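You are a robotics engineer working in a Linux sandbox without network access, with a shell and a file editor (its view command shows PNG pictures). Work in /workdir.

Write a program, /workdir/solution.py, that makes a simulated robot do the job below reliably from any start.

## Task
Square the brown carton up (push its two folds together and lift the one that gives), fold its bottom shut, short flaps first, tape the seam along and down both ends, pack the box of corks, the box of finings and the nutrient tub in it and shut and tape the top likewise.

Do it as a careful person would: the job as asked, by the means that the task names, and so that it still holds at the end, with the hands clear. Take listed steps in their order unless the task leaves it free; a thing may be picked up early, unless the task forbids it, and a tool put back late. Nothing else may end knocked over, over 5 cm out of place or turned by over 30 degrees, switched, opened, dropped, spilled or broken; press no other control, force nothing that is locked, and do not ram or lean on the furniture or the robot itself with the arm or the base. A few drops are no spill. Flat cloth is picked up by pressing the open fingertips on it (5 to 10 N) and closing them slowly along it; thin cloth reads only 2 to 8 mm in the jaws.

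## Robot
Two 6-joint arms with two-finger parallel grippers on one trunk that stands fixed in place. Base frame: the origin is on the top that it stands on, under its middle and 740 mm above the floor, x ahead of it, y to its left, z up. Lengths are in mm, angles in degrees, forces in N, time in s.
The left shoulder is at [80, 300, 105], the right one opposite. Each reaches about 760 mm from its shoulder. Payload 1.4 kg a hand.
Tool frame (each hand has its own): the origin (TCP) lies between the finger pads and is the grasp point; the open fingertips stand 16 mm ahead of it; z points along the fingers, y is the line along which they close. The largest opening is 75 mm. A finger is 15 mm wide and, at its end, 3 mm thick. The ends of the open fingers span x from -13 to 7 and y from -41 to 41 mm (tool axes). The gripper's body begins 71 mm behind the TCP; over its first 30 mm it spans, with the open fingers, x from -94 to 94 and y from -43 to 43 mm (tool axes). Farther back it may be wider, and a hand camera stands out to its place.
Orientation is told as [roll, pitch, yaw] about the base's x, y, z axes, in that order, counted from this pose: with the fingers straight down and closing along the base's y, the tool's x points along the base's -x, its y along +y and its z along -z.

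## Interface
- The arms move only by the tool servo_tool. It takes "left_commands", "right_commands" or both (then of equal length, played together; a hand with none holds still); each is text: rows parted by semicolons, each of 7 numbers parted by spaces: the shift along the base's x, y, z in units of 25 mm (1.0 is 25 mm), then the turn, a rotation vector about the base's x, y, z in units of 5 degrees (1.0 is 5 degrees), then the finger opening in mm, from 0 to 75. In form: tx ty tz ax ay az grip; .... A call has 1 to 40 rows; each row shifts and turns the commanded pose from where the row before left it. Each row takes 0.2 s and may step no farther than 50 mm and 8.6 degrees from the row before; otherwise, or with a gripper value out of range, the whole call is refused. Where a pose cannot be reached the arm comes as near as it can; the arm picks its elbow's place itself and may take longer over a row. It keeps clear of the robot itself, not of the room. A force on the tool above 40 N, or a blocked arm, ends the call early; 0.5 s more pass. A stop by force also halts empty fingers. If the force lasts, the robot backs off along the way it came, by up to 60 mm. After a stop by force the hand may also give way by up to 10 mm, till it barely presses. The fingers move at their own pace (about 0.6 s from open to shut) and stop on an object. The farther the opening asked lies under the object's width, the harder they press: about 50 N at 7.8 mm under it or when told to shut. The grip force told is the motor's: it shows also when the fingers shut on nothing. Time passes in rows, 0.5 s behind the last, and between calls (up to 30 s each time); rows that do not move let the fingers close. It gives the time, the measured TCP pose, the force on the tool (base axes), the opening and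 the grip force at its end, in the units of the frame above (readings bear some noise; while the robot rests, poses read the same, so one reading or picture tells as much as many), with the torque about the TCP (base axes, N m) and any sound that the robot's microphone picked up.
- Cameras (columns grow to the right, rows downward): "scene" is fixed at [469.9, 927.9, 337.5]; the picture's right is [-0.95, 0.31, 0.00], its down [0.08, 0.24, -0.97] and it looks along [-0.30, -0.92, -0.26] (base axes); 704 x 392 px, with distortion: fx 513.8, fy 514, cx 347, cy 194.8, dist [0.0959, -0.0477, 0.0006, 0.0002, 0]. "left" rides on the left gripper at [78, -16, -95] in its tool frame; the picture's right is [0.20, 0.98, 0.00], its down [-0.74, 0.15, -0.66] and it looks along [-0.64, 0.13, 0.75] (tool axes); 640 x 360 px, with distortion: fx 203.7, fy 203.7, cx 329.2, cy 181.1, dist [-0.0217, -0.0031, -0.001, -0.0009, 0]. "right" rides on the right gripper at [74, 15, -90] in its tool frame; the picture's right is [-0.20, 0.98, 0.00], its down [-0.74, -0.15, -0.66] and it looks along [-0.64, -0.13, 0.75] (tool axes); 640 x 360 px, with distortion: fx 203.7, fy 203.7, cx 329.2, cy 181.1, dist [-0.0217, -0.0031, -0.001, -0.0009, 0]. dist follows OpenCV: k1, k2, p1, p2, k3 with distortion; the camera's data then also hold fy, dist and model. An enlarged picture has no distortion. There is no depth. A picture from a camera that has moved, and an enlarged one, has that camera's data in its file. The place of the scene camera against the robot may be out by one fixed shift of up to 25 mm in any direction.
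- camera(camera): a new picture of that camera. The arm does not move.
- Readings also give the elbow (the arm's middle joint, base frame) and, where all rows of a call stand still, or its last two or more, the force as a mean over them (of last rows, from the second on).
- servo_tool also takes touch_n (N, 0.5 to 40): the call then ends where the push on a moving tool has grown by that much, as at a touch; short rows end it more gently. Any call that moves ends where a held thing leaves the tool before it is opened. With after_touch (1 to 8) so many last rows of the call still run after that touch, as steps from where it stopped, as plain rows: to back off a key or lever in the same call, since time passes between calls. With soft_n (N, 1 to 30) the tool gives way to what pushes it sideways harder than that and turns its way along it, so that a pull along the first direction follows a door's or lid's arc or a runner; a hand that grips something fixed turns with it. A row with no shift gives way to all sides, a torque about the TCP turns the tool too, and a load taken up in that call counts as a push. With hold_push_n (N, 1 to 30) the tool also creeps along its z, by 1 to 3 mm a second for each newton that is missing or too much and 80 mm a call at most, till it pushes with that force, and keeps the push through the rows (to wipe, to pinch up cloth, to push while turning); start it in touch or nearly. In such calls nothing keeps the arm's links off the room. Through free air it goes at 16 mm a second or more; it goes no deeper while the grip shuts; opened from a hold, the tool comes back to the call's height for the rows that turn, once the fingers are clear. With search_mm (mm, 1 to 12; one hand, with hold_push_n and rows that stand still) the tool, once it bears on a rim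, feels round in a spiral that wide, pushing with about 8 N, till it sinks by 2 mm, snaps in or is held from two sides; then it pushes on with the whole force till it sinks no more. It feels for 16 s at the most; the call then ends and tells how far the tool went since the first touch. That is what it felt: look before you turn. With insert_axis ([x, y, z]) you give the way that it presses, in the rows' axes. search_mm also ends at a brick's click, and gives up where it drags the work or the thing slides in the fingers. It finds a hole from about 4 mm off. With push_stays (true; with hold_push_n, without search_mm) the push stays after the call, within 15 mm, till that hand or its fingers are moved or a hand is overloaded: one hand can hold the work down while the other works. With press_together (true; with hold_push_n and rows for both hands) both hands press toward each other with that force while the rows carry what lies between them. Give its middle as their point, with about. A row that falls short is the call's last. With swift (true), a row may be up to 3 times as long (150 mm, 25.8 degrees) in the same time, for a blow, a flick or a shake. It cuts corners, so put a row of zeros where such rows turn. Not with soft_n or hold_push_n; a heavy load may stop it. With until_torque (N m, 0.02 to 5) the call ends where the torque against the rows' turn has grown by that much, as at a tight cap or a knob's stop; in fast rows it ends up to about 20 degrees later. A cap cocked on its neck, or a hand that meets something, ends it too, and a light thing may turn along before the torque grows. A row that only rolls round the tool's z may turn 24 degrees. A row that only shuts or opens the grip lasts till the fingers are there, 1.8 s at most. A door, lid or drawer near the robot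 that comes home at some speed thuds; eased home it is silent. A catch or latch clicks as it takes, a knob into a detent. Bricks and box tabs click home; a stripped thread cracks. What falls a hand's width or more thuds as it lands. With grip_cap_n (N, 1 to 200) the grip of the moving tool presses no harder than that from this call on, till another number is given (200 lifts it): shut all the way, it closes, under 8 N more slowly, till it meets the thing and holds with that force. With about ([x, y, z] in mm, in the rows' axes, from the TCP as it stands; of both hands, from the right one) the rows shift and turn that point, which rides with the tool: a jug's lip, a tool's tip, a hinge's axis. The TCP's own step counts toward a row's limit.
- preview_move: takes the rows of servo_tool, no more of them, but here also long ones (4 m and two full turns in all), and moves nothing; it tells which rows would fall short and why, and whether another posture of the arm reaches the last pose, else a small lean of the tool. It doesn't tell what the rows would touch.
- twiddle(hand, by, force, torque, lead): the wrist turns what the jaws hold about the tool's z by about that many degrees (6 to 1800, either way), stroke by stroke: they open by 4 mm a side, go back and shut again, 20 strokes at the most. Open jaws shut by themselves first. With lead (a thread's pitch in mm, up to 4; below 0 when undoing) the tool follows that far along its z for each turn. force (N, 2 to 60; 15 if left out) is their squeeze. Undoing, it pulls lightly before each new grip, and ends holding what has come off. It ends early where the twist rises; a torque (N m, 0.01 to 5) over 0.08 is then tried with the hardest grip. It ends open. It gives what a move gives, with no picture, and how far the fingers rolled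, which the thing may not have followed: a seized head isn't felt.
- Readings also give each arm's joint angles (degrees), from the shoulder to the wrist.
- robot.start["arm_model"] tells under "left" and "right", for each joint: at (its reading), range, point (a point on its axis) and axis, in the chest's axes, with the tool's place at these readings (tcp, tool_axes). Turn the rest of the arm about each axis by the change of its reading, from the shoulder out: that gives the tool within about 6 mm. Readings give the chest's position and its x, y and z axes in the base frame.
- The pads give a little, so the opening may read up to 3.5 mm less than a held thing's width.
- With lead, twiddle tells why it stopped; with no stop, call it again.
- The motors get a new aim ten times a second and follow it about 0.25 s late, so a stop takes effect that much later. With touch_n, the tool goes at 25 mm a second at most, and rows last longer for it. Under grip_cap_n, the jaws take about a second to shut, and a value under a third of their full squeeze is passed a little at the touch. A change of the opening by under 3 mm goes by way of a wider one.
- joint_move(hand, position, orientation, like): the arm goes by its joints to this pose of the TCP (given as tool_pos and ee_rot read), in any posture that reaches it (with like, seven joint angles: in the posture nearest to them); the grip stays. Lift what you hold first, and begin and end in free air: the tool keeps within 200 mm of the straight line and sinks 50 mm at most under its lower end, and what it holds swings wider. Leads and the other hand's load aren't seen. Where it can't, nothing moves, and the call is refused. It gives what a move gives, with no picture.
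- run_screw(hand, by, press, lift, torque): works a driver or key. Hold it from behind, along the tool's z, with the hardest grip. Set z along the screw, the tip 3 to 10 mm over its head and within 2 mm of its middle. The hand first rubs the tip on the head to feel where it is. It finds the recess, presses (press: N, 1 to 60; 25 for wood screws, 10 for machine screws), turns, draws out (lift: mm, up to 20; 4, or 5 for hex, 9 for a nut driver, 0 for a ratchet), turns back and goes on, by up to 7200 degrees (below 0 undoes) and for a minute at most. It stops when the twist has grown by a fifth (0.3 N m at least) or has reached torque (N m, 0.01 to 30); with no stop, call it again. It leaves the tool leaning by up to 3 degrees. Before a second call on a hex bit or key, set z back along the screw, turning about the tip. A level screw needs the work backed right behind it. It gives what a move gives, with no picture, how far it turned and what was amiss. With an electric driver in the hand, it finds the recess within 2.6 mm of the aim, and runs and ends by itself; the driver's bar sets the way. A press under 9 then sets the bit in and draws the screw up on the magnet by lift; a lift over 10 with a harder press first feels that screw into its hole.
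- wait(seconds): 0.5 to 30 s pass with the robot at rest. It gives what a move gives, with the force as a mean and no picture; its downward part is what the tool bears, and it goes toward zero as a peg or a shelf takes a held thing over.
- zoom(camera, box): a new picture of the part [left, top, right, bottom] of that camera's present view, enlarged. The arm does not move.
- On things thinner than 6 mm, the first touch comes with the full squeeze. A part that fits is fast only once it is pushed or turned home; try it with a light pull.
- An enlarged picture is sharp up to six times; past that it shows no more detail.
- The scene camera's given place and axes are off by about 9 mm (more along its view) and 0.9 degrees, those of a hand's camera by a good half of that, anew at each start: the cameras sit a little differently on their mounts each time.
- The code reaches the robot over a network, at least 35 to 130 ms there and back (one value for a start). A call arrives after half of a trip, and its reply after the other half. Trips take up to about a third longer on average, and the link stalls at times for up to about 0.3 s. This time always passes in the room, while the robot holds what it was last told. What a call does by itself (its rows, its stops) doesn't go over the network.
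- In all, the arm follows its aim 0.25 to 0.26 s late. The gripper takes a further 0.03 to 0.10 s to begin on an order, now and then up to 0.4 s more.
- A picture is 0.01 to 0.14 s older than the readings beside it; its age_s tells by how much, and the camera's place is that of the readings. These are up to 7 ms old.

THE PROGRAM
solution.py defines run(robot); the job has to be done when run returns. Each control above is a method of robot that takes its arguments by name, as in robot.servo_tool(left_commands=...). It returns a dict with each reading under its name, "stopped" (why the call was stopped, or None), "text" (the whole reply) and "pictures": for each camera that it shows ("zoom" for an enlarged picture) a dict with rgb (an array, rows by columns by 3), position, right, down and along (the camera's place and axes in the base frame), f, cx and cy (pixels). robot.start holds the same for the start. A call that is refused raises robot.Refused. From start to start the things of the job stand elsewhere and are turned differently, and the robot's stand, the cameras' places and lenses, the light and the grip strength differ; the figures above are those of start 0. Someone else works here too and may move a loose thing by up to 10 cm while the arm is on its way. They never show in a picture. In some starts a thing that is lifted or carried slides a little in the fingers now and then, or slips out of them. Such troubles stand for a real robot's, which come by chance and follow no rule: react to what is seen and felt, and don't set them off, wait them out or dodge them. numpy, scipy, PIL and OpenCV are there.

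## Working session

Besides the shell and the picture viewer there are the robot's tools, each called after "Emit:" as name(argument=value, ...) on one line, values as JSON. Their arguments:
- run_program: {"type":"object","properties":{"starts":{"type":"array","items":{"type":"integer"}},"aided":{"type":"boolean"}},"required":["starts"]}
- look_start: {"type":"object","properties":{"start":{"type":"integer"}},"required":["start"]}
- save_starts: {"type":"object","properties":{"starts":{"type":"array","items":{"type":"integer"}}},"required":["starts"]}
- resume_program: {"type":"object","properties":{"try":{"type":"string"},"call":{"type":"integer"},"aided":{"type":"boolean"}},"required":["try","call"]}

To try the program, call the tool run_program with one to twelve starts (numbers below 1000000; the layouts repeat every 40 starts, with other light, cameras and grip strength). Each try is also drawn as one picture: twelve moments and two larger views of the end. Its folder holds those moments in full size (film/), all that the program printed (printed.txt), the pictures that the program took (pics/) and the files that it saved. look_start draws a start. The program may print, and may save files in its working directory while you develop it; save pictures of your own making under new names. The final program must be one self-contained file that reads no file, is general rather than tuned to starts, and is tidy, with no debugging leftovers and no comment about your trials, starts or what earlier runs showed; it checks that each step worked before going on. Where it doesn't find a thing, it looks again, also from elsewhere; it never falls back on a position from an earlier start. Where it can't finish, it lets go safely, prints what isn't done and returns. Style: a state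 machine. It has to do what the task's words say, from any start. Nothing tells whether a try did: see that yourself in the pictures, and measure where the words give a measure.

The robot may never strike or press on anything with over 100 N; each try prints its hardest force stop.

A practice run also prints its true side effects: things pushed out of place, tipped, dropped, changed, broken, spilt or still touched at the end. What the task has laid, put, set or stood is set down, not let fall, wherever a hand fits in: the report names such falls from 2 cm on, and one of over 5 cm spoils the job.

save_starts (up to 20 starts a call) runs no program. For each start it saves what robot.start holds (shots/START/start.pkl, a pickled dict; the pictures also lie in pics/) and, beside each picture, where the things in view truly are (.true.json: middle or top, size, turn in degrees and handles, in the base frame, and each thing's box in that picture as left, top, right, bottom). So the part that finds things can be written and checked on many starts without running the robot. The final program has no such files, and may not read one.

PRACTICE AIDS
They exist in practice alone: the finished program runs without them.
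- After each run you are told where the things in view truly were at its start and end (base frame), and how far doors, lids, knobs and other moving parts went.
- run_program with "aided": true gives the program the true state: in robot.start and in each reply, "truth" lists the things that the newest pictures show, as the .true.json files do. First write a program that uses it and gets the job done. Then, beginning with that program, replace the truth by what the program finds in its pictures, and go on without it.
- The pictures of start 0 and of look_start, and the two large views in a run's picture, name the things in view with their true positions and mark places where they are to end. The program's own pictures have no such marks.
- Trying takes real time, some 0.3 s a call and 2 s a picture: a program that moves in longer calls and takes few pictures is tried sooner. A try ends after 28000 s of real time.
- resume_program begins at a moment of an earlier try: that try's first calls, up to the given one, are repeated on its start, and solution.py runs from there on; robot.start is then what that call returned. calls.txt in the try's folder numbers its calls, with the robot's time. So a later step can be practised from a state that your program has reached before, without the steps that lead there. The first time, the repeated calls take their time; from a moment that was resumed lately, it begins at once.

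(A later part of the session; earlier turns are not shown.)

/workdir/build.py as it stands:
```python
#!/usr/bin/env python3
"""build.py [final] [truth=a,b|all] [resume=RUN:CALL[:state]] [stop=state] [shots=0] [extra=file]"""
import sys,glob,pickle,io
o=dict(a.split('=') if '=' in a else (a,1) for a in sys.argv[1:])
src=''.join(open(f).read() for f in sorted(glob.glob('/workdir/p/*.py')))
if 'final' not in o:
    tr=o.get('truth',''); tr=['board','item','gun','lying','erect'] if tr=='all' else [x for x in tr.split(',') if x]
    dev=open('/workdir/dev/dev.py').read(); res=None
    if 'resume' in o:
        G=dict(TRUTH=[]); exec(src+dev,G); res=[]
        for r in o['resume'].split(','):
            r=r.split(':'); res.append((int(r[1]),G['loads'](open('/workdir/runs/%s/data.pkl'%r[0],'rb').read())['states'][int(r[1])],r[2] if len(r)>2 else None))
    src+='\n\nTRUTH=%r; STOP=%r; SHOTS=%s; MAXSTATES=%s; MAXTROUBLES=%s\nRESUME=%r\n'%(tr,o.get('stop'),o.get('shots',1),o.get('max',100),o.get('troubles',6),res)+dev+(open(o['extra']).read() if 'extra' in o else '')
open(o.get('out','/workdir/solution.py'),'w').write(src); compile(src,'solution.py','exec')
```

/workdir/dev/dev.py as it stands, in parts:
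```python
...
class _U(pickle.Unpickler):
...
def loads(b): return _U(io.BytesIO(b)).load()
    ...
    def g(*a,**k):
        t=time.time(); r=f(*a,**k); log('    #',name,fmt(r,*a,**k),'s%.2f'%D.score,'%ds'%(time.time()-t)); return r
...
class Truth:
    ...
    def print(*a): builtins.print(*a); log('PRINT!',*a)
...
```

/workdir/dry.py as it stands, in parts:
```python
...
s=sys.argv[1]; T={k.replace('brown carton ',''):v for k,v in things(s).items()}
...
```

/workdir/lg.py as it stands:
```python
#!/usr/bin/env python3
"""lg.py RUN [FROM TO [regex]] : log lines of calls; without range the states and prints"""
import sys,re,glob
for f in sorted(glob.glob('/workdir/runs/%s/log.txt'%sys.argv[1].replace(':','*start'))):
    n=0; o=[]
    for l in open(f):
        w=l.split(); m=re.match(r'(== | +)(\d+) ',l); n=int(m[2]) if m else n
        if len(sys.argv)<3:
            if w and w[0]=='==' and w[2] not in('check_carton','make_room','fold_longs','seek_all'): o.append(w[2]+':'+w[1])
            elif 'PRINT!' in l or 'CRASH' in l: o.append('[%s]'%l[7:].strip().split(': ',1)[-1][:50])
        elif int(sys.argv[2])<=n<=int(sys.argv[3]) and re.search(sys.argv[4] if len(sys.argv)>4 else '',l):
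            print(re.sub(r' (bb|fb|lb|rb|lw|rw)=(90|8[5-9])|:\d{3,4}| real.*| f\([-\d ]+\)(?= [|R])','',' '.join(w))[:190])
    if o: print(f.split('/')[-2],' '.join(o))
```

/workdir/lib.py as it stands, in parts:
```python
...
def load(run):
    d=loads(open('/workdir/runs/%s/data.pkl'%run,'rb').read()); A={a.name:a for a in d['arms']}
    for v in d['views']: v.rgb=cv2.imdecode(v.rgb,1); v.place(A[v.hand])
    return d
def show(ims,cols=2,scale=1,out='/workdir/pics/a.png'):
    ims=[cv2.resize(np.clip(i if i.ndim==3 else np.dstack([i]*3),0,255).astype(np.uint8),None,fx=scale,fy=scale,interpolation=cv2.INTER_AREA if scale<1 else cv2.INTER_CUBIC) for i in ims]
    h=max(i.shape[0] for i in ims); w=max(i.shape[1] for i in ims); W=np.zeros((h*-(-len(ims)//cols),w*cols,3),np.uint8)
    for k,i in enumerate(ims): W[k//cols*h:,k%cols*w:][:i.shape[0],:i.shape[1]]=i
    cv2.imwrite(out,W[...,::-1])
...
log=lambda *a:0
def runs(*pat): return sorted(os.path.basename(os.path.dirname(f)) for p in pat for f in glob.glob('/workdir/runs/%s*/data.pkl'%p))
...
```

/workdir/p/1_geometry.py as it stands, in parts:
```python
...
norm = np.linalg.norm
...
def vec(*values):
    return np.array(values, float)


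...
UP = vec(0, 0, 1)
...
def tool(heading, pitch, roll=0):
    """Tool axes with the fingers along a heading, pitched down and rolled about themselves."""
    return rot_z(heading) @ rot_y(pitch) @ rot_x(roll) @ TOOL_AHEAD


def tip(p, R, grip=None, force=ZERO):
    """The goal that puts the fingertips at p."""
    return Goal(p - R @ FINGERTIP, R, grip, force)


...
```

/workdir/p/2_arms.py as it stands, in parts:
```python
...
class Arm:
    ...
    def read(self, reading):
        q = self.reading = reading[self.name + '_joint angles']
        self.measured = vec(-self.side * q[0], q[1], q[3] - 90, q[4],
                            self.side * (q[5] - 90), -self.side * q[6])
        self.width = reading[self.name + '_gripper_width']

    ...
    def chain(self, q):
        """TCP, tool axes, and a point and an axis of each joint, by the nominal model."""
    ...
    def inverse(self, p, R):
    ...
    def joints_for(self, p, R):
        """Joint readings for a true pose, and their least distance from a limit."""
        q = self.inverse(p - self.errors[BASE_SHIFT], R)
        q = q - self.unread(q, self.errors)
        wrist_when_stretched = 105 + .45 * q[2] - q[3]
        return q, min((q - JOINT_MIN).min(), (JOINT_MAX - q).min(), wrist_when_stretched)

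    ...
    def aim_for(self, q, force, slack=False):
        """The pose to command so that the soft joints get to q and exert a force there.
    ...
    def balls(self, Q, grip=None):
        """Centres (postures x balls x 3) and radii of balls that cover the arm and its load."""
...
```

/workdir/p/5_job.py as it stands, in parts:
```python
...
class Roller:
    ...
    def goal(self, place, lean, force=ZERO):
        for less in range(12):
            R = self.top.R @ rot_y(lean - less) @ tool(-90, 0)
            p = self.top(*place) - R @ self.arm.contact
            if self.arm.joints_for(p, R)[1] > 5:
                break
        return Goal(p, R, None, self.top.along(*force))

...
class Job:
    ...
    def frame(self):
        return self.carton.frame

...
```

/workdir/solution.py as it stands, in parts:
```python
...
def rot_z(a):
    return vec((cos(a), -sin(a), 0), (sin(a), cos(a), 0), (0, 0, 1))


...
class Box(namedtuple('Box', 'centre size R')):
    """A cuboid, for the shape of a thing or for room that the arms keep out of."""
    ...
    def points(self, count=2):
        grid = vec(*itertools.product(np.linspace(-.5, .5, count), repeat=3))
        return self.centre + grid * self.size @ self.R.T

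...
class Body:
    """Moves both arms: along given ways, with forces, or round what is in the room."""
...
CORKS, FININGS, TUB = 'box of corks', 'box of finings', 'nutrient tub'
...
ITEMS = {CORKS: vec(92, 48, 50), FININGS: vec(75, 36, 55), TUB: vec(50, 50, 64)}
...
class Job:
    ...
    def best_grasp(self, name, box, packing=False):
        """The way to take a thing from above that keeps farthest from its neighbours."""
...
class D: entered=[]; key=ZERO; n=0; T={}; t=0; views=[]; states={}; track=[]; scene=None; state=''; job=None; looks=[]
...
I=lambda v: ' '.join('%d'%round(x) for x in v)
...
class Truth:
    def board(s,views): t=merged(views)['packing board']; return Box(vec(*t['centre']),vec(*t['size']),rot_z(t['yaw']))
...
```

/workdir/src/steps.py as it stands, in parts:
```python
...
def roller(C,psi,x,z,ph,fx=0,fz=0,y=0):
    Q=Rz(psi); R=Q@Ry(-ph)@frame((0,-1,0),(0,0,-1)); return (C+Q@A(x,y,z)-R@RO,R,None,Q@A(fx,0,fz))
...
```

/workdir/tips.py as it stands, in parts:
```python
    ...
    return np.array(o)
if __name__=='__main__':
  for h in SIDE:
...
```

```bash
cd /workdir; ./lg.py 073:5007 374 421 | cut -c1-130; python3 - <<'EOF'
exec(open('lib.py').read())
show([cv2.imread('runs/073_start5007/z%04d.jpg'%n)[...,::-1] for n in (454,535,650,899)])
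EOF
for r in runs/07[123]*/log.txt; do echo -n "${r:5:3}:${r:14:4} "; awk '/^== .* tape_far_end/{print prev} {prev=$0}' $r | grep -o "e([-0-9 ]*)" | tr '\n' ' '; grep "fit_held" $r | awk '{printf "%s/%s ",$3,$5}' | cut -c1-90; done
```

```text
== 374 take_gun t=739
375 reach_for L(388 475 128) e(0 0 -2) r(0 0 0) w74.9 | ft=3 C(314 54 138) y13
# refit_item 0.63 d(2 1 0) s0.43 0s
378 reach_for L(388 475 63) e(-1 0 -2) r(0 0 0) w56.1 | ft=3 C(313 54 138) y13
# refit_item 0.62 d(0 -1 0) s0.43 0s
381 reach_for L(387 474 19) e(-1 0 -1) r(0 0 0) w56.1 | ft=3 C(313 54 138) y13
382 fetch_gun L(388 474 19) e(-1 0 -1) r(0 0 0) w21.8 | ft=3 C(313 54 138) y13
383 fetch_gun L(391 477 119) e(1 2 -1) r(1 0 0) w21.8 | ft=3 C(313 54 138) y13
# fit_held_gun 184 29 -10 s0.84 0s
386 take_gun L(169 24 228) e(-3 3 -4) r(1 0 -1) w21.8 | ft=3 C(313 54 138) y13
== 386 tape_near_end t=765
387 tape_near_end R(376 61 190) e(2 -3 -10) r(-1 0 0) w74.6 F(0 0 -21) | ft=3 C(312 54 138) y13
388 tape_near_end L(178 27 135) e(0 5 -7) r(1 0 0) w21.8 | ft=2 C(312 54 138) y13
# fit_held_gun 184 29 -10 s0.85 0s
391 tape_near_end L(184 27 130) e(1 4 -6) r(1 0 0) w21.8 | ft=2 C(312 55 138) y13
392 tape_near_end L(185 24 133) e(2 3 -7) r(1 0 0) w21.8 | ft=2 C(312 55 138) y13
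393 tape_near_end L(189 24 139) e(-3 0 -3) r(0 0 -1) w21.8 F(1 0 0) R(376 61 190) e(2 -2 -10) r(-1 0 0) w74.6 F(-1 0 -21) | ft=2 C
394 tape_near_end L(190 24 140) e(-6 -2 0) r(0 0 -2) w21.8 F(3 1 0) R(376 61 189) e(1 -3 -10) r(-1 0 0) w74.6 F(-1 0 -21) | ft=2 C
395 tape_near_end L(193 24 137) e(-4 -3 0) r(0 0 -2) w21.8 F(6 2 0) R(374 62 189) e(0 -2 -10) r(-1 0 0) w74.6 F(-3 -1 -21) | ft=2 
396 tape_near_end L(193 26 147) e(-4 -2 -3) r(0 -1 -2) w21.8 F(6 2 0) | ft=2 C(312 55 138) y13 rip
397 tape_near_end L(192 29 158) e(-5 1 -7) r(1 1 0) w21.8 F(6 2 0) | ft=2 C(312 55 138) y13 rip
398 tape_near_end L(193 29 173) e(-4 3 -8) r(1 1 0) w21.8 F(6 2 0) | ft=2 C(312 55 138) y13
# fit_held_gun 184 28 -10 s0.83 0s
401 tape_near_end L(192 26 183) e(-6 2 -4) r(0 1 -1) w21.8 F(2 0 0) R(375 61 189) e(1 -2 -10) r(-1 0 0) w74.6 F(-1 0 -21) | ft=2 C
402 tape_near_end L(192 20 196) e(2 -3 1) r(0 -1 0) w21.8 F(1 0 0) R(376 62 189) e(1 -2 -10) r(-1 0 0) w74.6 F(-1 0 -21) | ft=2 C(
403 tape_near_end L(190 26 211) e(1 1 -1) r(0 0 0) w21.8 R(376 62 189) e(1 -2 -10) r(-1 0 0) w74.6 F(0 0 -21) | ft=2 C(312 55 138)
404 tape_near_end L(198 28 213) e(-1 0 -1) r(0 0 0) w21.8 | ft=2 C(312 55 138) y12
405 tape_near_end L(210 30 214) e(0 0 0) r(0 0 0) w21.8 | ft=2 C(312 55 138) y13
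== 405 tape_seam t=789
406 tape_seam L(212 29 206) e(1 -1 5) r(-1 -1 0) w21.8 F(0 0 -3) | ft=2 C(312 55 138) y13 rip
407 tape_seam L(212 31 205) e(-1 -1 4) r(0 -1 0) w21.8 F(0 0 -7) | ft=2 C(311 55 138) y13
408 tape_seam L(221 32 205) e(-5 -4 4) r(-1 1 -1) w21.8 F(0 0 -8) | ft=2 C(311 55 138) y13
>> left hand out of reach, approached as far as the arm can: row 4 (row 4: the arm would meet the other arm; short by 3.0 mm and 0
409 tape_seam L(228 34 205) e(-13 -6 4) r(-1 1 -1) w21.8 F(0 0 -8) | ft=2 C(311 55 138) y13 rip
410 tape_seam L(228 34 205) e(-18 -8 3) r(-1 1 -1) w21.8 F(0 0 -8) | ft=2 C(311 55 138) y13
411 tape_seam L(228 34 205) e(-24 -10 3) r(-1 1 -1) w21.8 F(0 0 -8) | ft=2 C(311 55 138) y13
>> left hand out of reach, approached as far as the arm can: row 1 (row 1: the arm would meet the other arm; short by 5.0 mm and 0
412 tape_seam L(228 34 205) e(-28 -11 4) r(-1 1 -1) w21.8 F(0 0 -8) | ft=2 C(311 55 138) y13
413 tape_seam L(226 33 205) e(-14 -9 4) r(0 -2 0) w21.8 F(0 0 -4) | ft=2 C(311 55 138) y13
414 tape_seam R(381 62 221) e(0 0 2) r(0 0 0) w74.9 | ft=2 C(311 55 138) y13
415 tape_seam R(350 4 192) e(-5 -1 -1) r(0 2 0) w60.1 F(0 0 -14) | C(311 55 138) y13
416 tape_seam L(231 35 205) e(-23 -10 4) r(-1 0 -1) w21.8 F(0 0 -8) | C(311 55 138) y13
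417 tape_seam L(235 36 205) e(-25 -11 4) r(-1 0 -1) w21.8 F(0 0 -8) | C(311 55 138) y13
418 tape_seam L(243 39 205) e(-24 -10 4) r(-1 0 -1) w21.8 F(0 0 -8) | C(311 55 138) y13
419 tape_seam L(248 41 205) e(-25 -10 4) r(-1 0 -1) w21.8 F(0 0 -8) | C(311 55 138) y13 rip
420 tape_seam L(270 45 205) e(-27 -11 4) r(-1 0 -1) w21.8 F(0 0 -8) | C(311 55 138) y13 rip NEAR!3
421 tape_seam L(292 53 205) e(-28 -9 4) r(0 1 -1) w21.8 F(0 0 -8) | C(311 55 138) y13 rip NEAR!2
071:4010 e(2 0 0) e(0 2 1) 186/-10 187/-10 187/-9 187/-9 186/-11 187/-11 187/-10 188/-10 187/-10 187/-10 
071:4013 e(0 2 1) e(-1 1 1) 189/-13 189/-13 189/-12 189/-13 189/-14 184/-10 184/-10 184/-9 184/-9 184/-9 
071:4014 e(2 -1 1) e(2 0 3) 184/-8 184/-8 184/-9 184/-9 184/-10 185/-7 185/-6 185/-7 185/-7 185/-8 
071:4016 e(-1 2 1) e(0 1 1) 185/-10 185/-10 185/-10 185/-10 185/-11 186/-11 186/-10 185/-12 186/-10 186/-11 
071:4019 e(-2 0 1) e(1 2 1) 188/-9 187/-9 188/-9 187/-9 187/-10 185/-10 185/-10 184/-11 185/-9 185/-9 
071:4025 e(-1 1 1) 185/-8 185/-7 185/-8 185/-8 184/-10 
071:4026 071:4029 e(3 1 1) e(0 1 1) 189/-13 189/-3 189/-4 190/-3 190/-6 187/-12 187/-12 187/-12 188/-11 188/-12 
071:4030 e(0 2 0) e(2 3 0) 186/-8 186/-7 186/-8 186/-7 186/-8 187/-11 187/-10 186/-11 194/-8 193/-8 
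071:4035 e(1 0 1) e(2 1 1) 185/-10 185/-10 186/-9 186/-10 185/-10 187/-10 187/-9 187/-9 187/-9 187/-9 
071:4036 e(0 0 1) e(0 1 1) 187/-12 186/-9 186/-8 186/-8 186/-8 186/-8 184/-9 185/-8 185/-8 185/-7 184/-8 
071:4039 e(0 2 1) e(1 0 0) 187/-11 190/-4 189/-6 189/-6 190/-4 188/-12 190/-6 188/-8 189/-8 193/-5 
072:4001 e(-1 2 1) e(-1 2 1) 185/-9 186/-8 186/-8 186/-9 185/-9 185/-9 185/-9 186/-9 185/-9 185/-9 
072:4003 e(2 3 0) e(3 1 -1) 186/-12 185/-11 185/-10 185/-10 185/-10 184/-12 185/-10 185/-3 185/-3 185/-4 186/-3 
072:4005 e(-3 2 2) e(1 1 1) 184/-9 185/-1 185/-1 184/-4 191/-6 185/-10 185/-10 193/-7 192/-7 193/-6 
072:4008 e(2 1 1) e(3 1 0) 184/-11 184/-11 185/-10 184/-10 184/-12 186/-12 186/-11 185/-12 186/-11 186/-12 
072:4012 e(2 1 1) e(1 0 0) 186/-11 186/-11 186/-11 186/-10 185/-11 185/-11 185/-11 185/-10 185/-10 185/-11 
072:4015 e(-10 0 2) e(-2 2 2) 184/-10 184/-10 184/-10 184/-10 184/-10 186/-10 186/-6 187/1 186/0 187/1 187/0 
072:4017 e(1 2 1) e(0 1 2) 186/-11 186/-11 186/-11 186/-11 185/-12 184/-11 184/-11 184/-10 184/-10 184/-10 
072:4020 e(3 -1 1) 186/-12 186/-11 187/-11 187/-11 186/-13 185/-10 
072:4026 e(2 1 3) e(-1 1 2) 184/-10 184/-9 185/-10 184/-9 184/-10 185/-9 186/-9 186/-9 186/-8 185/-9 
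072:4027 e(0 3 1) e(0 3 2) 184/-10 184/-8 184/-8 185/-8 184/-8 184/-10 185/-10 185/-9 184/-10 186/-9 185/-11 
072:4028 e(2 1 1) e(0 1 2) 185/-9 185/-8 185/-9 185/-9 185/-10 186/-10 186/-9 186/-9 186/-9 186/-9 
072:4034 e(-3 0 2) e(-1 2 1) 184/-10 184/-10 185/-9 184/-9 184/-10 189/-12 189/-11 190/-11 189/-11 189/-11 
073:4020 e(3 1 1) e(-1 1 1) 186/-10 187/-4 187/-6 188/-4 187/-6 186/-9 186/-9 185/-9 186/-9 185/-11 
073:5000 e(1 1 1) e(1 0 0) 185/-11 185/-10 185/-10 185/-10 185/-12 186/-12 190/-8 189/-9 190/-8 190/-9 
073:5002 e(0 1 1) e(2 1 1) 186/-10 186/-10 187/-3 187/-3 186/-4 187/-3 184/-12 184/-12 184/-11 184/-11 193/-6 
073:5006 e(2 1 2) e(-1 2 1) 186/-10 186/-10 185/-11 186/-9 185/-10 186/-9 186/-9 185/-10 186/-8 186/-9 
073:5007 e(-22 -2 2) 184/-10 184/-10 184/-10 184/-9 184/-9 186/-11 191/-6 190/-7 190/23 185/-11 185/-10 184/-11
073:5018 073:5021 e(-2 1 2) e(-19 10 2) 187/-10 187/-9 187/-9 187/-9 187/-10 185/-9 185/-9 185/-9 185/-9 185/-10 
073:5022 e(-1 -1 2) e(0 2 2) 185/-9 185/-9 186/-9 185/-9 185/-10 186/-9 186/-9 185/-12 186/-10 186/-10 
073:5023 e(3 1 1) e(-1 1 1) 187/-9 187/-8 187/-9 188/-8 187/-8 184/-7 184/-4 185/1 184/2 185/-5 
073:5024 e(-7 -1 1) e(3 2 1) 184/-9 184/-9 184/-9 184/-9 184/-9 185/-10 185/-10 185/-9 185/-9 185/-9 
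073:5025 e(-2 1 2) e(1 2 2) 185/-8 185/-7 185/-7 185/-8 185/-9 192/35 185/-6 186/1 185/-3 185/-7 186/0 
073:5035 
```

View /workdir/pics/a.png

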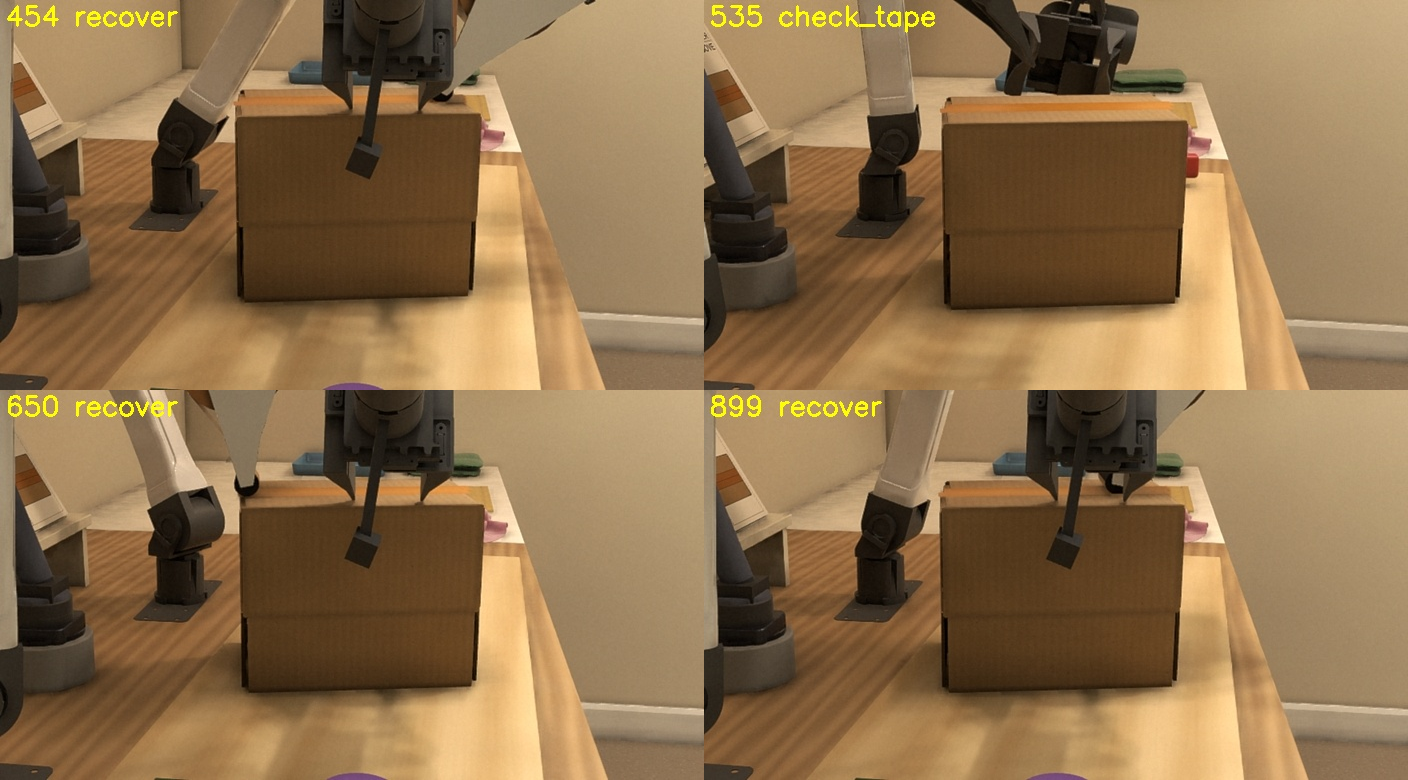

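```bash
cd /workdir; for r in runs/0{68,69,70,71,72,73}*/log.txt; do n=$(grep -c "out of reach" $r); [ $n -gt 0 ] && echo "${r:5:13} $n $(grep -A1 "out of reach" $r | grep -v "^--" | grep -v ">>" | awk '{printf "%s:%s ",$1,$2}' | cut -c1-150)"; done; grep -h "out of reach" runs/073_start5007/log.txt runs/073_start5021/log.txt | cut -c1-260 | head -12; python3 - <<'EOF'
exec(open('lib.py').read())
d=loads(open('runs/073_start5007/data.pkl','rb').read())
j,_,_,_,r=loads(d['states'][409]); print(r.keys())
print(open('runs/073_start5007/calls.txt').read().split('\n')[407:412])
EOF
```

```text
069_start3021 1 629:tape_seam:1972 
070_start3031 2 334:tape_seam:1980 337:tape_seam:1981 
070_start3038 5 387:tape_seam:1979 391:tape_seam:1980 395:tape_seam:1981 396:tape_seam:1981 423:inspect:1354 
071_start4026 24 141:reach_for:1523 142:settle:456 148:reach_for:1535 156:free_hand:1466 PRINT!:recover: ==:157 209:reach_for:1520 212:reach_for:1523 213:settle:456 21
072_start4015 1 325:tape_seam:2004 
073_start5007 11 409:tape_seam:2057 412:tape_seam:2057 635:tape_seam:2056 636:tape_seam:2056 637:tape_seam:2056 639:tape_seam:2057 854:tape_seam:2056 855:tape_seam:205
073_start5021 3 616:tape_seam:2057 617:tape_seam:2057 618:tape_seam:2057 
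073_start5024 1 347:tape_seam:2057 
   >> left hand out of reach, approached as far as the arm can: row 4 (row 4: the arm would meet the other arm; short by 3.0 mm and 0.0 degrees)
   >> left hand out of reach, approached as far as the arm can: row 1 (row 1: the arm would meet the other arm; short by 5.0 mm and 0.0 degrees)
   >> left hand out of reach, approached as far as the arm can: row 4 (row 4: the arm would meet the other arm; short by 4.0 mm and 0.0 degrees)
   >> left hand out of reach, approached as far as the arm can: row 1 (row 1: the arm would meet the other arm; short by 4.0 mm and 0.0 degrees)
   >> left hand out of reach, approached as far as the arm can: row 1 (row 1: the arm would meet the other arm; short by 4.0 mm and 0.0 degrees)
   >> left hand out of reach, approached as far as the arm can: row 1 (row 1: the arm would meet the other arm; short by 4.0 mm and 0.0 degrees)
   >> left hand out of reach, approached as far as the arm can: row 3 (row 3: the arm would meet the other arm; short by 5.0 mm and 0.0 degrees)
   >> left hand out of reach, approached as far as the arm can: row 1 (row 1: the arm would meet the other arm; short by 3.0 mm and 0.0 degrees)
   >> left hand out of reach, approached as far as the arm can: row 2 (row 2: the arm would meet the other arm; short by 4.0 mm and 0.0 degrees)
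   >> left hand out of reach, approached as far as the arm can: row 1 (row 1: the arm would meet the other arm; short by 4.0 mm and 0.0 degrees)
   >> left hand out of reach, approached as far as the arm can: row 1 (row 1: the arm would meet the other arm; short by 5.0 mm and 0.0 degrees)
   >> left hand out of reach, approached as far as the arm can: row 2 (row 2: the arm would meet the other arm; short by 4.0 mm and 0.0 degrees)
dict_keys(['key', 'stopped', 'time', 'left_tool_pos', 'left_ee_rot', 'left_wrist_force', 'left_wrist_torque', 'left_gripper_width', 'left_grip_force', 'left_joint angles', 'left_elbow', 'left hand out of reach, approached as far as the arm can', 'right_tool_pos', 'right_ee_rot', 'right_wrist_force', 'right_wrist_torque', 'right_gripper_width', 'right_grip_force', 'right_joint angles', 'right_elbow', "left joints allow a turn about the tool's z of", 'chest position', 'chest axes', 'heard'])
['408 792.6 s servo_tool', '409 794.0 s servo_tool', '410 794.9 s servo_tool', '411 795.9 s servo_tool', '412 796.7 s servo_tool']
```

```bash
cd /workdir; cat > t10.py <<'EOF'
exec(open('lib.py').read())
out=[]
for r in runs('070','071','072','073'):
    d=loads(open('runs/%s/data.pkl'%r,'rb').read()); L=open('runs/%s/log.txt'%r).read().split('\n')
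    for i,l in enumerate(L):
        if l.startswith('==') and l.split()[2]=='tape_seam':
            ns=[];flag=[];f=0
            for m in L[i+1:]:
                if 'other arm' in m: f=1; continue
                if '>>' in m or '#' in m: continue
                if ' R(' in m and ' L(' not in m or 'tape_seam' not in m or 'PRINT' in m: break
                ns.append(int(m.split()[0])); flag.append(f); f=0
            out.append((r,ns,flag,[d['states'][n] for n in ns]))
pickle.dump(out,open('seam.pkl','wb'))
EOF
python3 t10.py; cat > t11.py <<'EOF'
exec(open('lib.py').read())
def gap(j,cmd=(1,1)):
    o=[]
    for a,c in zip(j.body.arms,cmd):
        e=a.errors; a.errors=0*e; o.append(a.balls(a.inverse(*a.aim) if c else a.measured)); a.errors=e
    (X,r1),(Z,r2)=o; n=len(r2)
    G=norm(X[0,:n,None]-Z[0,None],axis=-1)-r1[:n,None]-r2
    return int(G.min()),tuple(map(int,np.unravel_index(G.argmin(),G.shape)))
if __name__=='__main__':
  R=[]
  for r,ns,flag,S in pickle.load(open('seam.pkl','rb')):
    J=[loads(s)[0] for s in S]; k=flag.index(1) if 1 in flag else min(range(len(J)),key=lambda k:gap(J[k]))
    j=J[k]; R.append((gap(j),gap(j,(1,0)),r[:3]+r[-4:],sum(flag),j.carton.upper_side,j.frame.origin[:2].round(),int(j.frame.yaw)))
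  for x in sorted(R,key=lambda x:x[0])[:30]: print(*x)
EOF
python3 t11.py
```

```text
(13, (14, 8)) (22, (14, 11)) 0735021 3 top [327.  52.] 10
(16, (14, 7)) (26, (14, 11)) 0703031 2 bottom [314.  56.] 13
(17, (14, 7)) (31, (14, 8)) 0703033 0 bottom [318.  52.] 13
(19, (14, 8)) (15, (22, 24)) 0735007 2 bottom [317.  57.] 14
(19, (14, 8)) (24, (14, 12)) 0735024 1 bottom [316.  55.] 13
(20, (14, 8)) (15, (22, 24)) 0703037 0 top [326.  46.] 8
(20, (14, 8)) (13, (22, 24)) 0735007 5 bottom [317.  59.] 12
(21, (14, 8)) (24, (22, 24)) 0703038 0 top [325.  50.] 11
(21, (14, 8)) (31, (14, 11)) 0724015 1 bottom [320.  53.] 13
(22, (14, 8)) (21, (14, 12)) 0735007 4 bottom [313.  58.] 12
(23, (14, 8)) (31, (22, 24)) 0703038 4 bottom [319.  53.] 13
(23, (14, 8)) (31, (14, 11)) 0724003 0 bottom [317.  57.] 13
(23, (14, 8)) (27, (22, 24)) 0735024 0 top [323.  48.] 11
(25, (14, 8)) (28, (22, 24)) 0714035 0 top [323.  47.] 13
(25, (14, 8)) (26, (14, 12)) 0724003 0 top [321.  48.] 10
(26, (14, 8)) (11, (22, 24)) 0703007 0 top [325.  44.] 12
(26, (14, 8)) (17, (22, 24)) 0703037 0 bottom [320.  57.] 13
(26, (14, 8)) (29, (22, 24)) 0735000 0 bottom [316.  56.] 14
(26, (14, 8)) (38, (14, 11)) 0735002 0 top [319.  50.] 11
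(26, (14, 8)) (37, (14, 11)) 0735006 0 top [326.  51.] 12
(27, (14, 8)) (35, (22, 24)) 0735006 0 bottom [319.  57.] 13
(28, (14, 8)) (34, (22, 24)) 0703009 0 top [323.  48.] 11
(28, (14, 8)) (29, (22, 24)) 0703038 0 bottom [305.  50.] 11
(28, (14, 8)) (28, (22, 24)) 0714035 0 bottom [314.  55.] 14
(28, (14, 8)) (32, (14, 12)) 0735000 0 top [325.  55.] 14
(28, (14, 8)) (31, (14, 11)) 0735002 0 bottom [310.  61.] 14
(29, (14, 8)) (36, (20, 9)) 0724015 0 top [319.  51.] 9
(30, (14, 8)) (37, (22, 24)) 0724008 0 top [323.  48.] 10
(30, (14, 8)) (37, (14, 11)) 0735021 0 bottom [316.  61.] 13
(31, (14, 8)) (12, (22, 24)) 0703007 0 bottom [319.  55.] 15
```

```bash
cd /workdir; cat > t12.py <<'EOF'
exec(open('lib.py').read())
J=[loads(S[0])[0] for r,ns,flag,S in pickle.load(open('seam.pkl','rb'))]
def G(j,qs,nominal):
    o=[]
    for a,q in zip(j.body.arms,qs):
        e=a.errors; a.errors=e*(not nominal); o.append(a.balls(q)); a.errors=e
    (X,r1),(Z,r2)=o; n=len(r2) if nominal else 99
    return (norm(X[0,:n,None]-Z[0,None],axis=-1)-r1[:n,None]-r2).min()
for head,pitch,lean,x in ((65,51,20,-76),(65,45,20,-76),(65,41,20,-76),(75,51,20,-76),(75,45,20,-76),(55,45,20,-76),(65,51,15,-76),(65,45,17,-76)):
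    o=[]
    for j in J:
        j.roller.body=j.body
        gl=j.roller.goal(vec(x,0,9),lean,vec(0,0,-8)); gr=tip(j.frame(55,3,8),tool(j.frame.yaw+head,pitch),75,-21*UP)
        qs,ms=zip(*[a.joints_for(g.p,g.R) for a,g in zip(j.body.arms,(gl,gr))])
        cs=[a.inverse(*a.aim_for(q,g.force)) for a,q,g in zip(j.body.arms,qs,(gl,gr))]
        o.append((G(j,cs,1),G(j,qs,0),ms[1],norm(j.right.chain(cs[1])[0]-j.right.chain(qs[1])[0])))
    print(head,pitch,lean,x,*[np.percentile(c,(0,10,50)).round() for c in np.array(o).T])
EOF
python3 t12.py
```

```text
65 51 20 -76 [11. 17. 30.] [15. 17. 19.] [16. 26. 32.] [100. 112. 124.]
65 45 20 -76 [26. 32. 46.] [12. 15. 16.] [29. 37. 43.] [102. 112. 128.]
65 41 20 -76 [31. 39. 54.] [11. 13. 15.] [37. 44. 50.] [ 92.  98. 114.]
75 51 20 -76 [23. 27. 40.] [15. 17. 18.] [ 2. 18. 25.] [ 92. 106. 117.]
75 45 20 -76 [37. 44. 57.] [14. 15. 17.] [20. 29. 36.] [102. 116. 126.]
55 45 20 -76 [ 5. 12. 28.] [ 8. 11. 14.] [35. 42. 47.] [ 91.  99. 116.]
65 51 15 -76 [31. 34. 46.] [18. 21. 24.] [16. 26. 32.] [100. 114. 126.]
65 45 17 -76 [31. 36. 50.] [14. 17. 20.] [29. 37. 43.] [102. 112. 128.]
```

```bash
cd /workdir; cat > /tmp/hook.py <<'EOF'
_p2=Body.play
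SW=[]
def play2(s,paths,hold=0,**k):
    if sys._getframe(1).f_code.co_name!='move' and D.state not in('make_room','pack','survey'):
        for a,p in paths.items():
            X,r=a.balls(np.array([x[0] for x in p])); SW.append((D.state,X.reshape(-1,3),np.tile(r,len(X))))
        SW.append(('carton',s.obstacles['destination'].points(14),np.zeros(14**3)))
        pickle.dump(SW,open('sw.pkl','wb'))
    return _p2(s,paths,hold,**k)
Body.play=play2
EOF
cp solution.py /tmp/sol073.py; ./build.py extra=/tmp/hook.py; OMP_NUM_THREADS=1 python3 dry.py 11 1; cat > t13.py <<'EOF'
exec(open('lib.py').read())
SW=pickle.load(open('/tmp/dry11/sw.pkl','rb')); X=np.vstack([s[1] for s in SW]); r=np.concatenate([s[2] for s in SW]); k=X[:,1]<-50; X,r=X[k],r[k]
xs=range(120,520,20)
print('lowest swept z'); print('    ',*['%3d'%x for x in xs])
for y in range(-120,-380,-20):
    o=[]
    for x in xs:
        d=norm(X[:,:2]-(x,y),axis=1); k=d<r+10; o.append('%3d'%(X[k,2]-np.sqrt(np.maximum(0,r[k]**2-np.maximum(0,d[k]-10)**2))).min() if k.any() else '  .')
    print(y,*o)
for run in ('073_start5018','073_start5035'):
  d=loads(open('runs/%s/data.pkl'%run,'rb').read()); j=loads(list(d['states'].values())[0])[0]; j.body.obstacles={}
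  print(run,j.right.errors[:6].round(1))
  for y in range(-120,-380,-40):
    o=[]
    for x in xs:
        o.append(''.join(c if j.best_grasp(n,Box(vec(x,y,ITEMS[n][2]/2),ITEMS[n],rot_z(a)),True).goal else '.' for c,n,a in (('t',TUB,0),('c',CORKS,0),('C',CORKS,90))))
    print(y,*o)
for run in runs('072','073'):
  d=loads(open('runs/%s/data.pkl'%run,'rb').read()); j=loads(list(d['states'].values())[-1])[0]
  print(run[-4:],[(n[-5:],I(p[:2])) for n,p in j.set_down.items()],int(j.board.points()[:,1].min()))
EOF
python3 t13.py
```

```text
The job is done.
11 calls 394 check_gun play2:2354 HIT!r box of finings -21; play2:2354 HIT!l tape gun -25
lowest swept z
     120 140 160 180 200 220 240 260 280 300 320 340 360 380 400 420 440 460 480 500
-120 243 232 232 228 117 105  12  12   0   0   0   0   0   0  12  12  12 255 283   .
-140 244 243 249 249 127  12  12  12   0   0   0  12  12  12  11  12  12  12  12   .
-160 250 249 259 276 177 139 119  12  12  12  12  12  12  62  11  17  18  27  28  58
-180 270 258 257 271 284 192 138  12  12  12  12  72  70  70  16  15  15  17  17  24
-200 213 212 222 184 145 139 143 128  12  12 123 120 119 112  16  14  15  14  14  15
-220 167 174 181 156 137 134 135 128 122 122 128 128 129  91  16  13  14  13  14  16
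-240 162 166 175 158 137 134 135 132 123  79  71  73  81  81  25  15  21  21  43  49
-260 162 160 157 166 143 137 139 151 132  80  70  70  81  84  83  55  48  44  50  57
-280 160 148 146 150 169 150 154 185 184 201  76  78 114 123 124 182  65  59  61  54
-300 156 146 145 147 164 185 216 224 255 255 239 118 242 219 209 185  85  71  75  54
-320 161 149 147 152 178 191 220 231 260 273 244 245 248 235 216 200  94  83  82  64
-340 429 163 159 169 195 215 233 268 272   . 299 298 274 271 248 244 222 106 104 107
-360   .   .   .   .   .   .   .   .   .   .   .   .   .   .   .   .   .   . 151   .
073_start5018 [0. 0. 0. 0. 0. 0.]
-120 tcC tcC tcC tcC tcC tcC tcC tcC tcC tcC tcC tcC tcC tcC tcC tcC tcC t.C t.C t.C
-160 tc. tc. tcC tcC tcC tcC tcC tcC tcC tcC tcC tcC tcC tcC tcC tcC tcC tcC t.C t.C
-200 t.. tc. tc. tcC tcC tcC tcC tcC tcC tcC tcC tcC tcC tcC tcC tcC tcC tcC tcC t.C
-240 ... .c. tc. tcC tcC tcC tcC tcC tcC tcC tcC tcC tcC tcC tcC tcC tcC tcC tcC t.C
-280 ... ... ... t.. t.. t.C tcC tcC tcC tcC tcC tcC tcC tcC tcC tcC tcC tcC tcC t.C
-320 ... ... ... ... t.. t.C tcC tcC tcC tcC tcC tcC tcC tcC tcC tcC tcC tcC tcC t.C
-360 ... ... t.. t.C t.C t.C tcC tcC tcC tcC tcC tcC tcC tcC tcC tcC tcC tcC tcC t.C
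073_start5035 [0. 0. 0. 0. 0. 0.]
-120 tcC tcC tcC tcC tcC tcC tcC tcC tcC tcC tcC tcC tcC tcC tcC tcC tcC t.C t.C t.C
-160 tc. tc. tcC tcC tcC tcC tcC tcC tcC tcC tcC tcC tcC tcC tcC tcC tcC tcC t.C t.C
-200 t.. tc. tc. tcC tcC tcC tcC tcC tcC tcC tcC tcC tcC tcC tcC tcC tcC tcC tcC t.C
-240 ... .c. tc. tcC tcC tcC tcC tcC tcC tcC tcC tcC tcC tcC tcC tcC tcC tcC tcC t.C
-280 ... ... ... t.. t.. t.C tcC tcC tcC tcC tcC tcC tcC tcC tcC tcC tcC tcC tcC t.C
-320 ... ... ... ... t.. t.C tcC tcC tcC tcC tcC tcC tcC tcC tcC tcC tcC tcC tcC t.C
-360 ... ... t.. t.C t.C t.C tcC tcC tcC tcC tcC tcC tcC tcC tcC tcC tcC tcC tcC t.C
4001 [('corks', '455 -322'), ('nings', '355 -322'), ('t tub', '440 -322')] -229
4003 [('corks', '280 -462'), ('nings', '375 -322'), ('t tub', '230 -322')] -430
4005 [('corks', '240 -322'), ('nings', '345 -322'), ('t tub', '430 -322')] -213
4008 [('corks', '260 -322'), ('t tub', '355 -322'), ('nings', '440 -322')] -204
4012 [('corks', '255 -322'), ('nings', '360 -322'), ('t tub', '445 -322')] -231
4015 [('corks', '255 -322'), ('nings', '360 -322'), ('t tub', '445 -322')] -269
4017 [('corks', '240 -322'), ('nings', '345 -322'), ('t tub', '430 -322')] -238
4020 [('corks', '250 -322'), ('nings', '355 -322'), ('t tub', '440 -322')] -214
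4026 [('corks', '245 -322'), ('t tub', '340 -322'), ('nings', '425 -322')] -239
4027 [('corks', '230 -432'), ('nings', '240 -322'), ('t tub', '325 -322')] -399
4028 [('corks', '250 -322'), ('nings', '355 -322'), ('t tub', '440 -322')] -216
4034 [('corks', '235 -322'), ('nings', '340 -322'), ('t tub', '425 -322')] -237
4020 [('corks', '250 -322'), ('nings', '355 -322'), ('t tub', '435 -322')] -215
5000 [('corks', '260 -322'), ('nings', '365 -322'), ('t tub', '450 -322')] -227
5002 [('corks', '250 -322'), ('nings', '355 -322'), ('t tub', '435 -322')] -183
5006 [('corks', '255 -322'), ('nings', '360 -322'), ('t tub', '445 -322')] -227
5007 [('corks', '260 -322'), ('t tub', '350 -322'), ('nings', '435 -332')] -293
5018 [('corks', '270 -322'), ('nings', '375 -322'), ('t tub', '300 -180')] -227
5021 [('corks', '255 -322'), ('t tub', '350 -322'), ('nings', '435 -322')] -245
5022 [('corks', '240 -322'), ('nings', '345 -322'), ('t tub', '430 -322')] -185
5023 [('corks', '260 -322'), ('nings', '365 -322'), ('t tub', '445 -322')] -230
5024 [('corks', '255 -322'), ('nings', '360 -322'), ('t tub', '445 -322')] -240
5025 [('corks', '255 -322'), ('nings', '360 -322'), ('t tub', '440 -322')] -262
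5035 [('corks', '270 -322'), ('nings', '375 -322'), ('t tub', '300 -140')] -191
```

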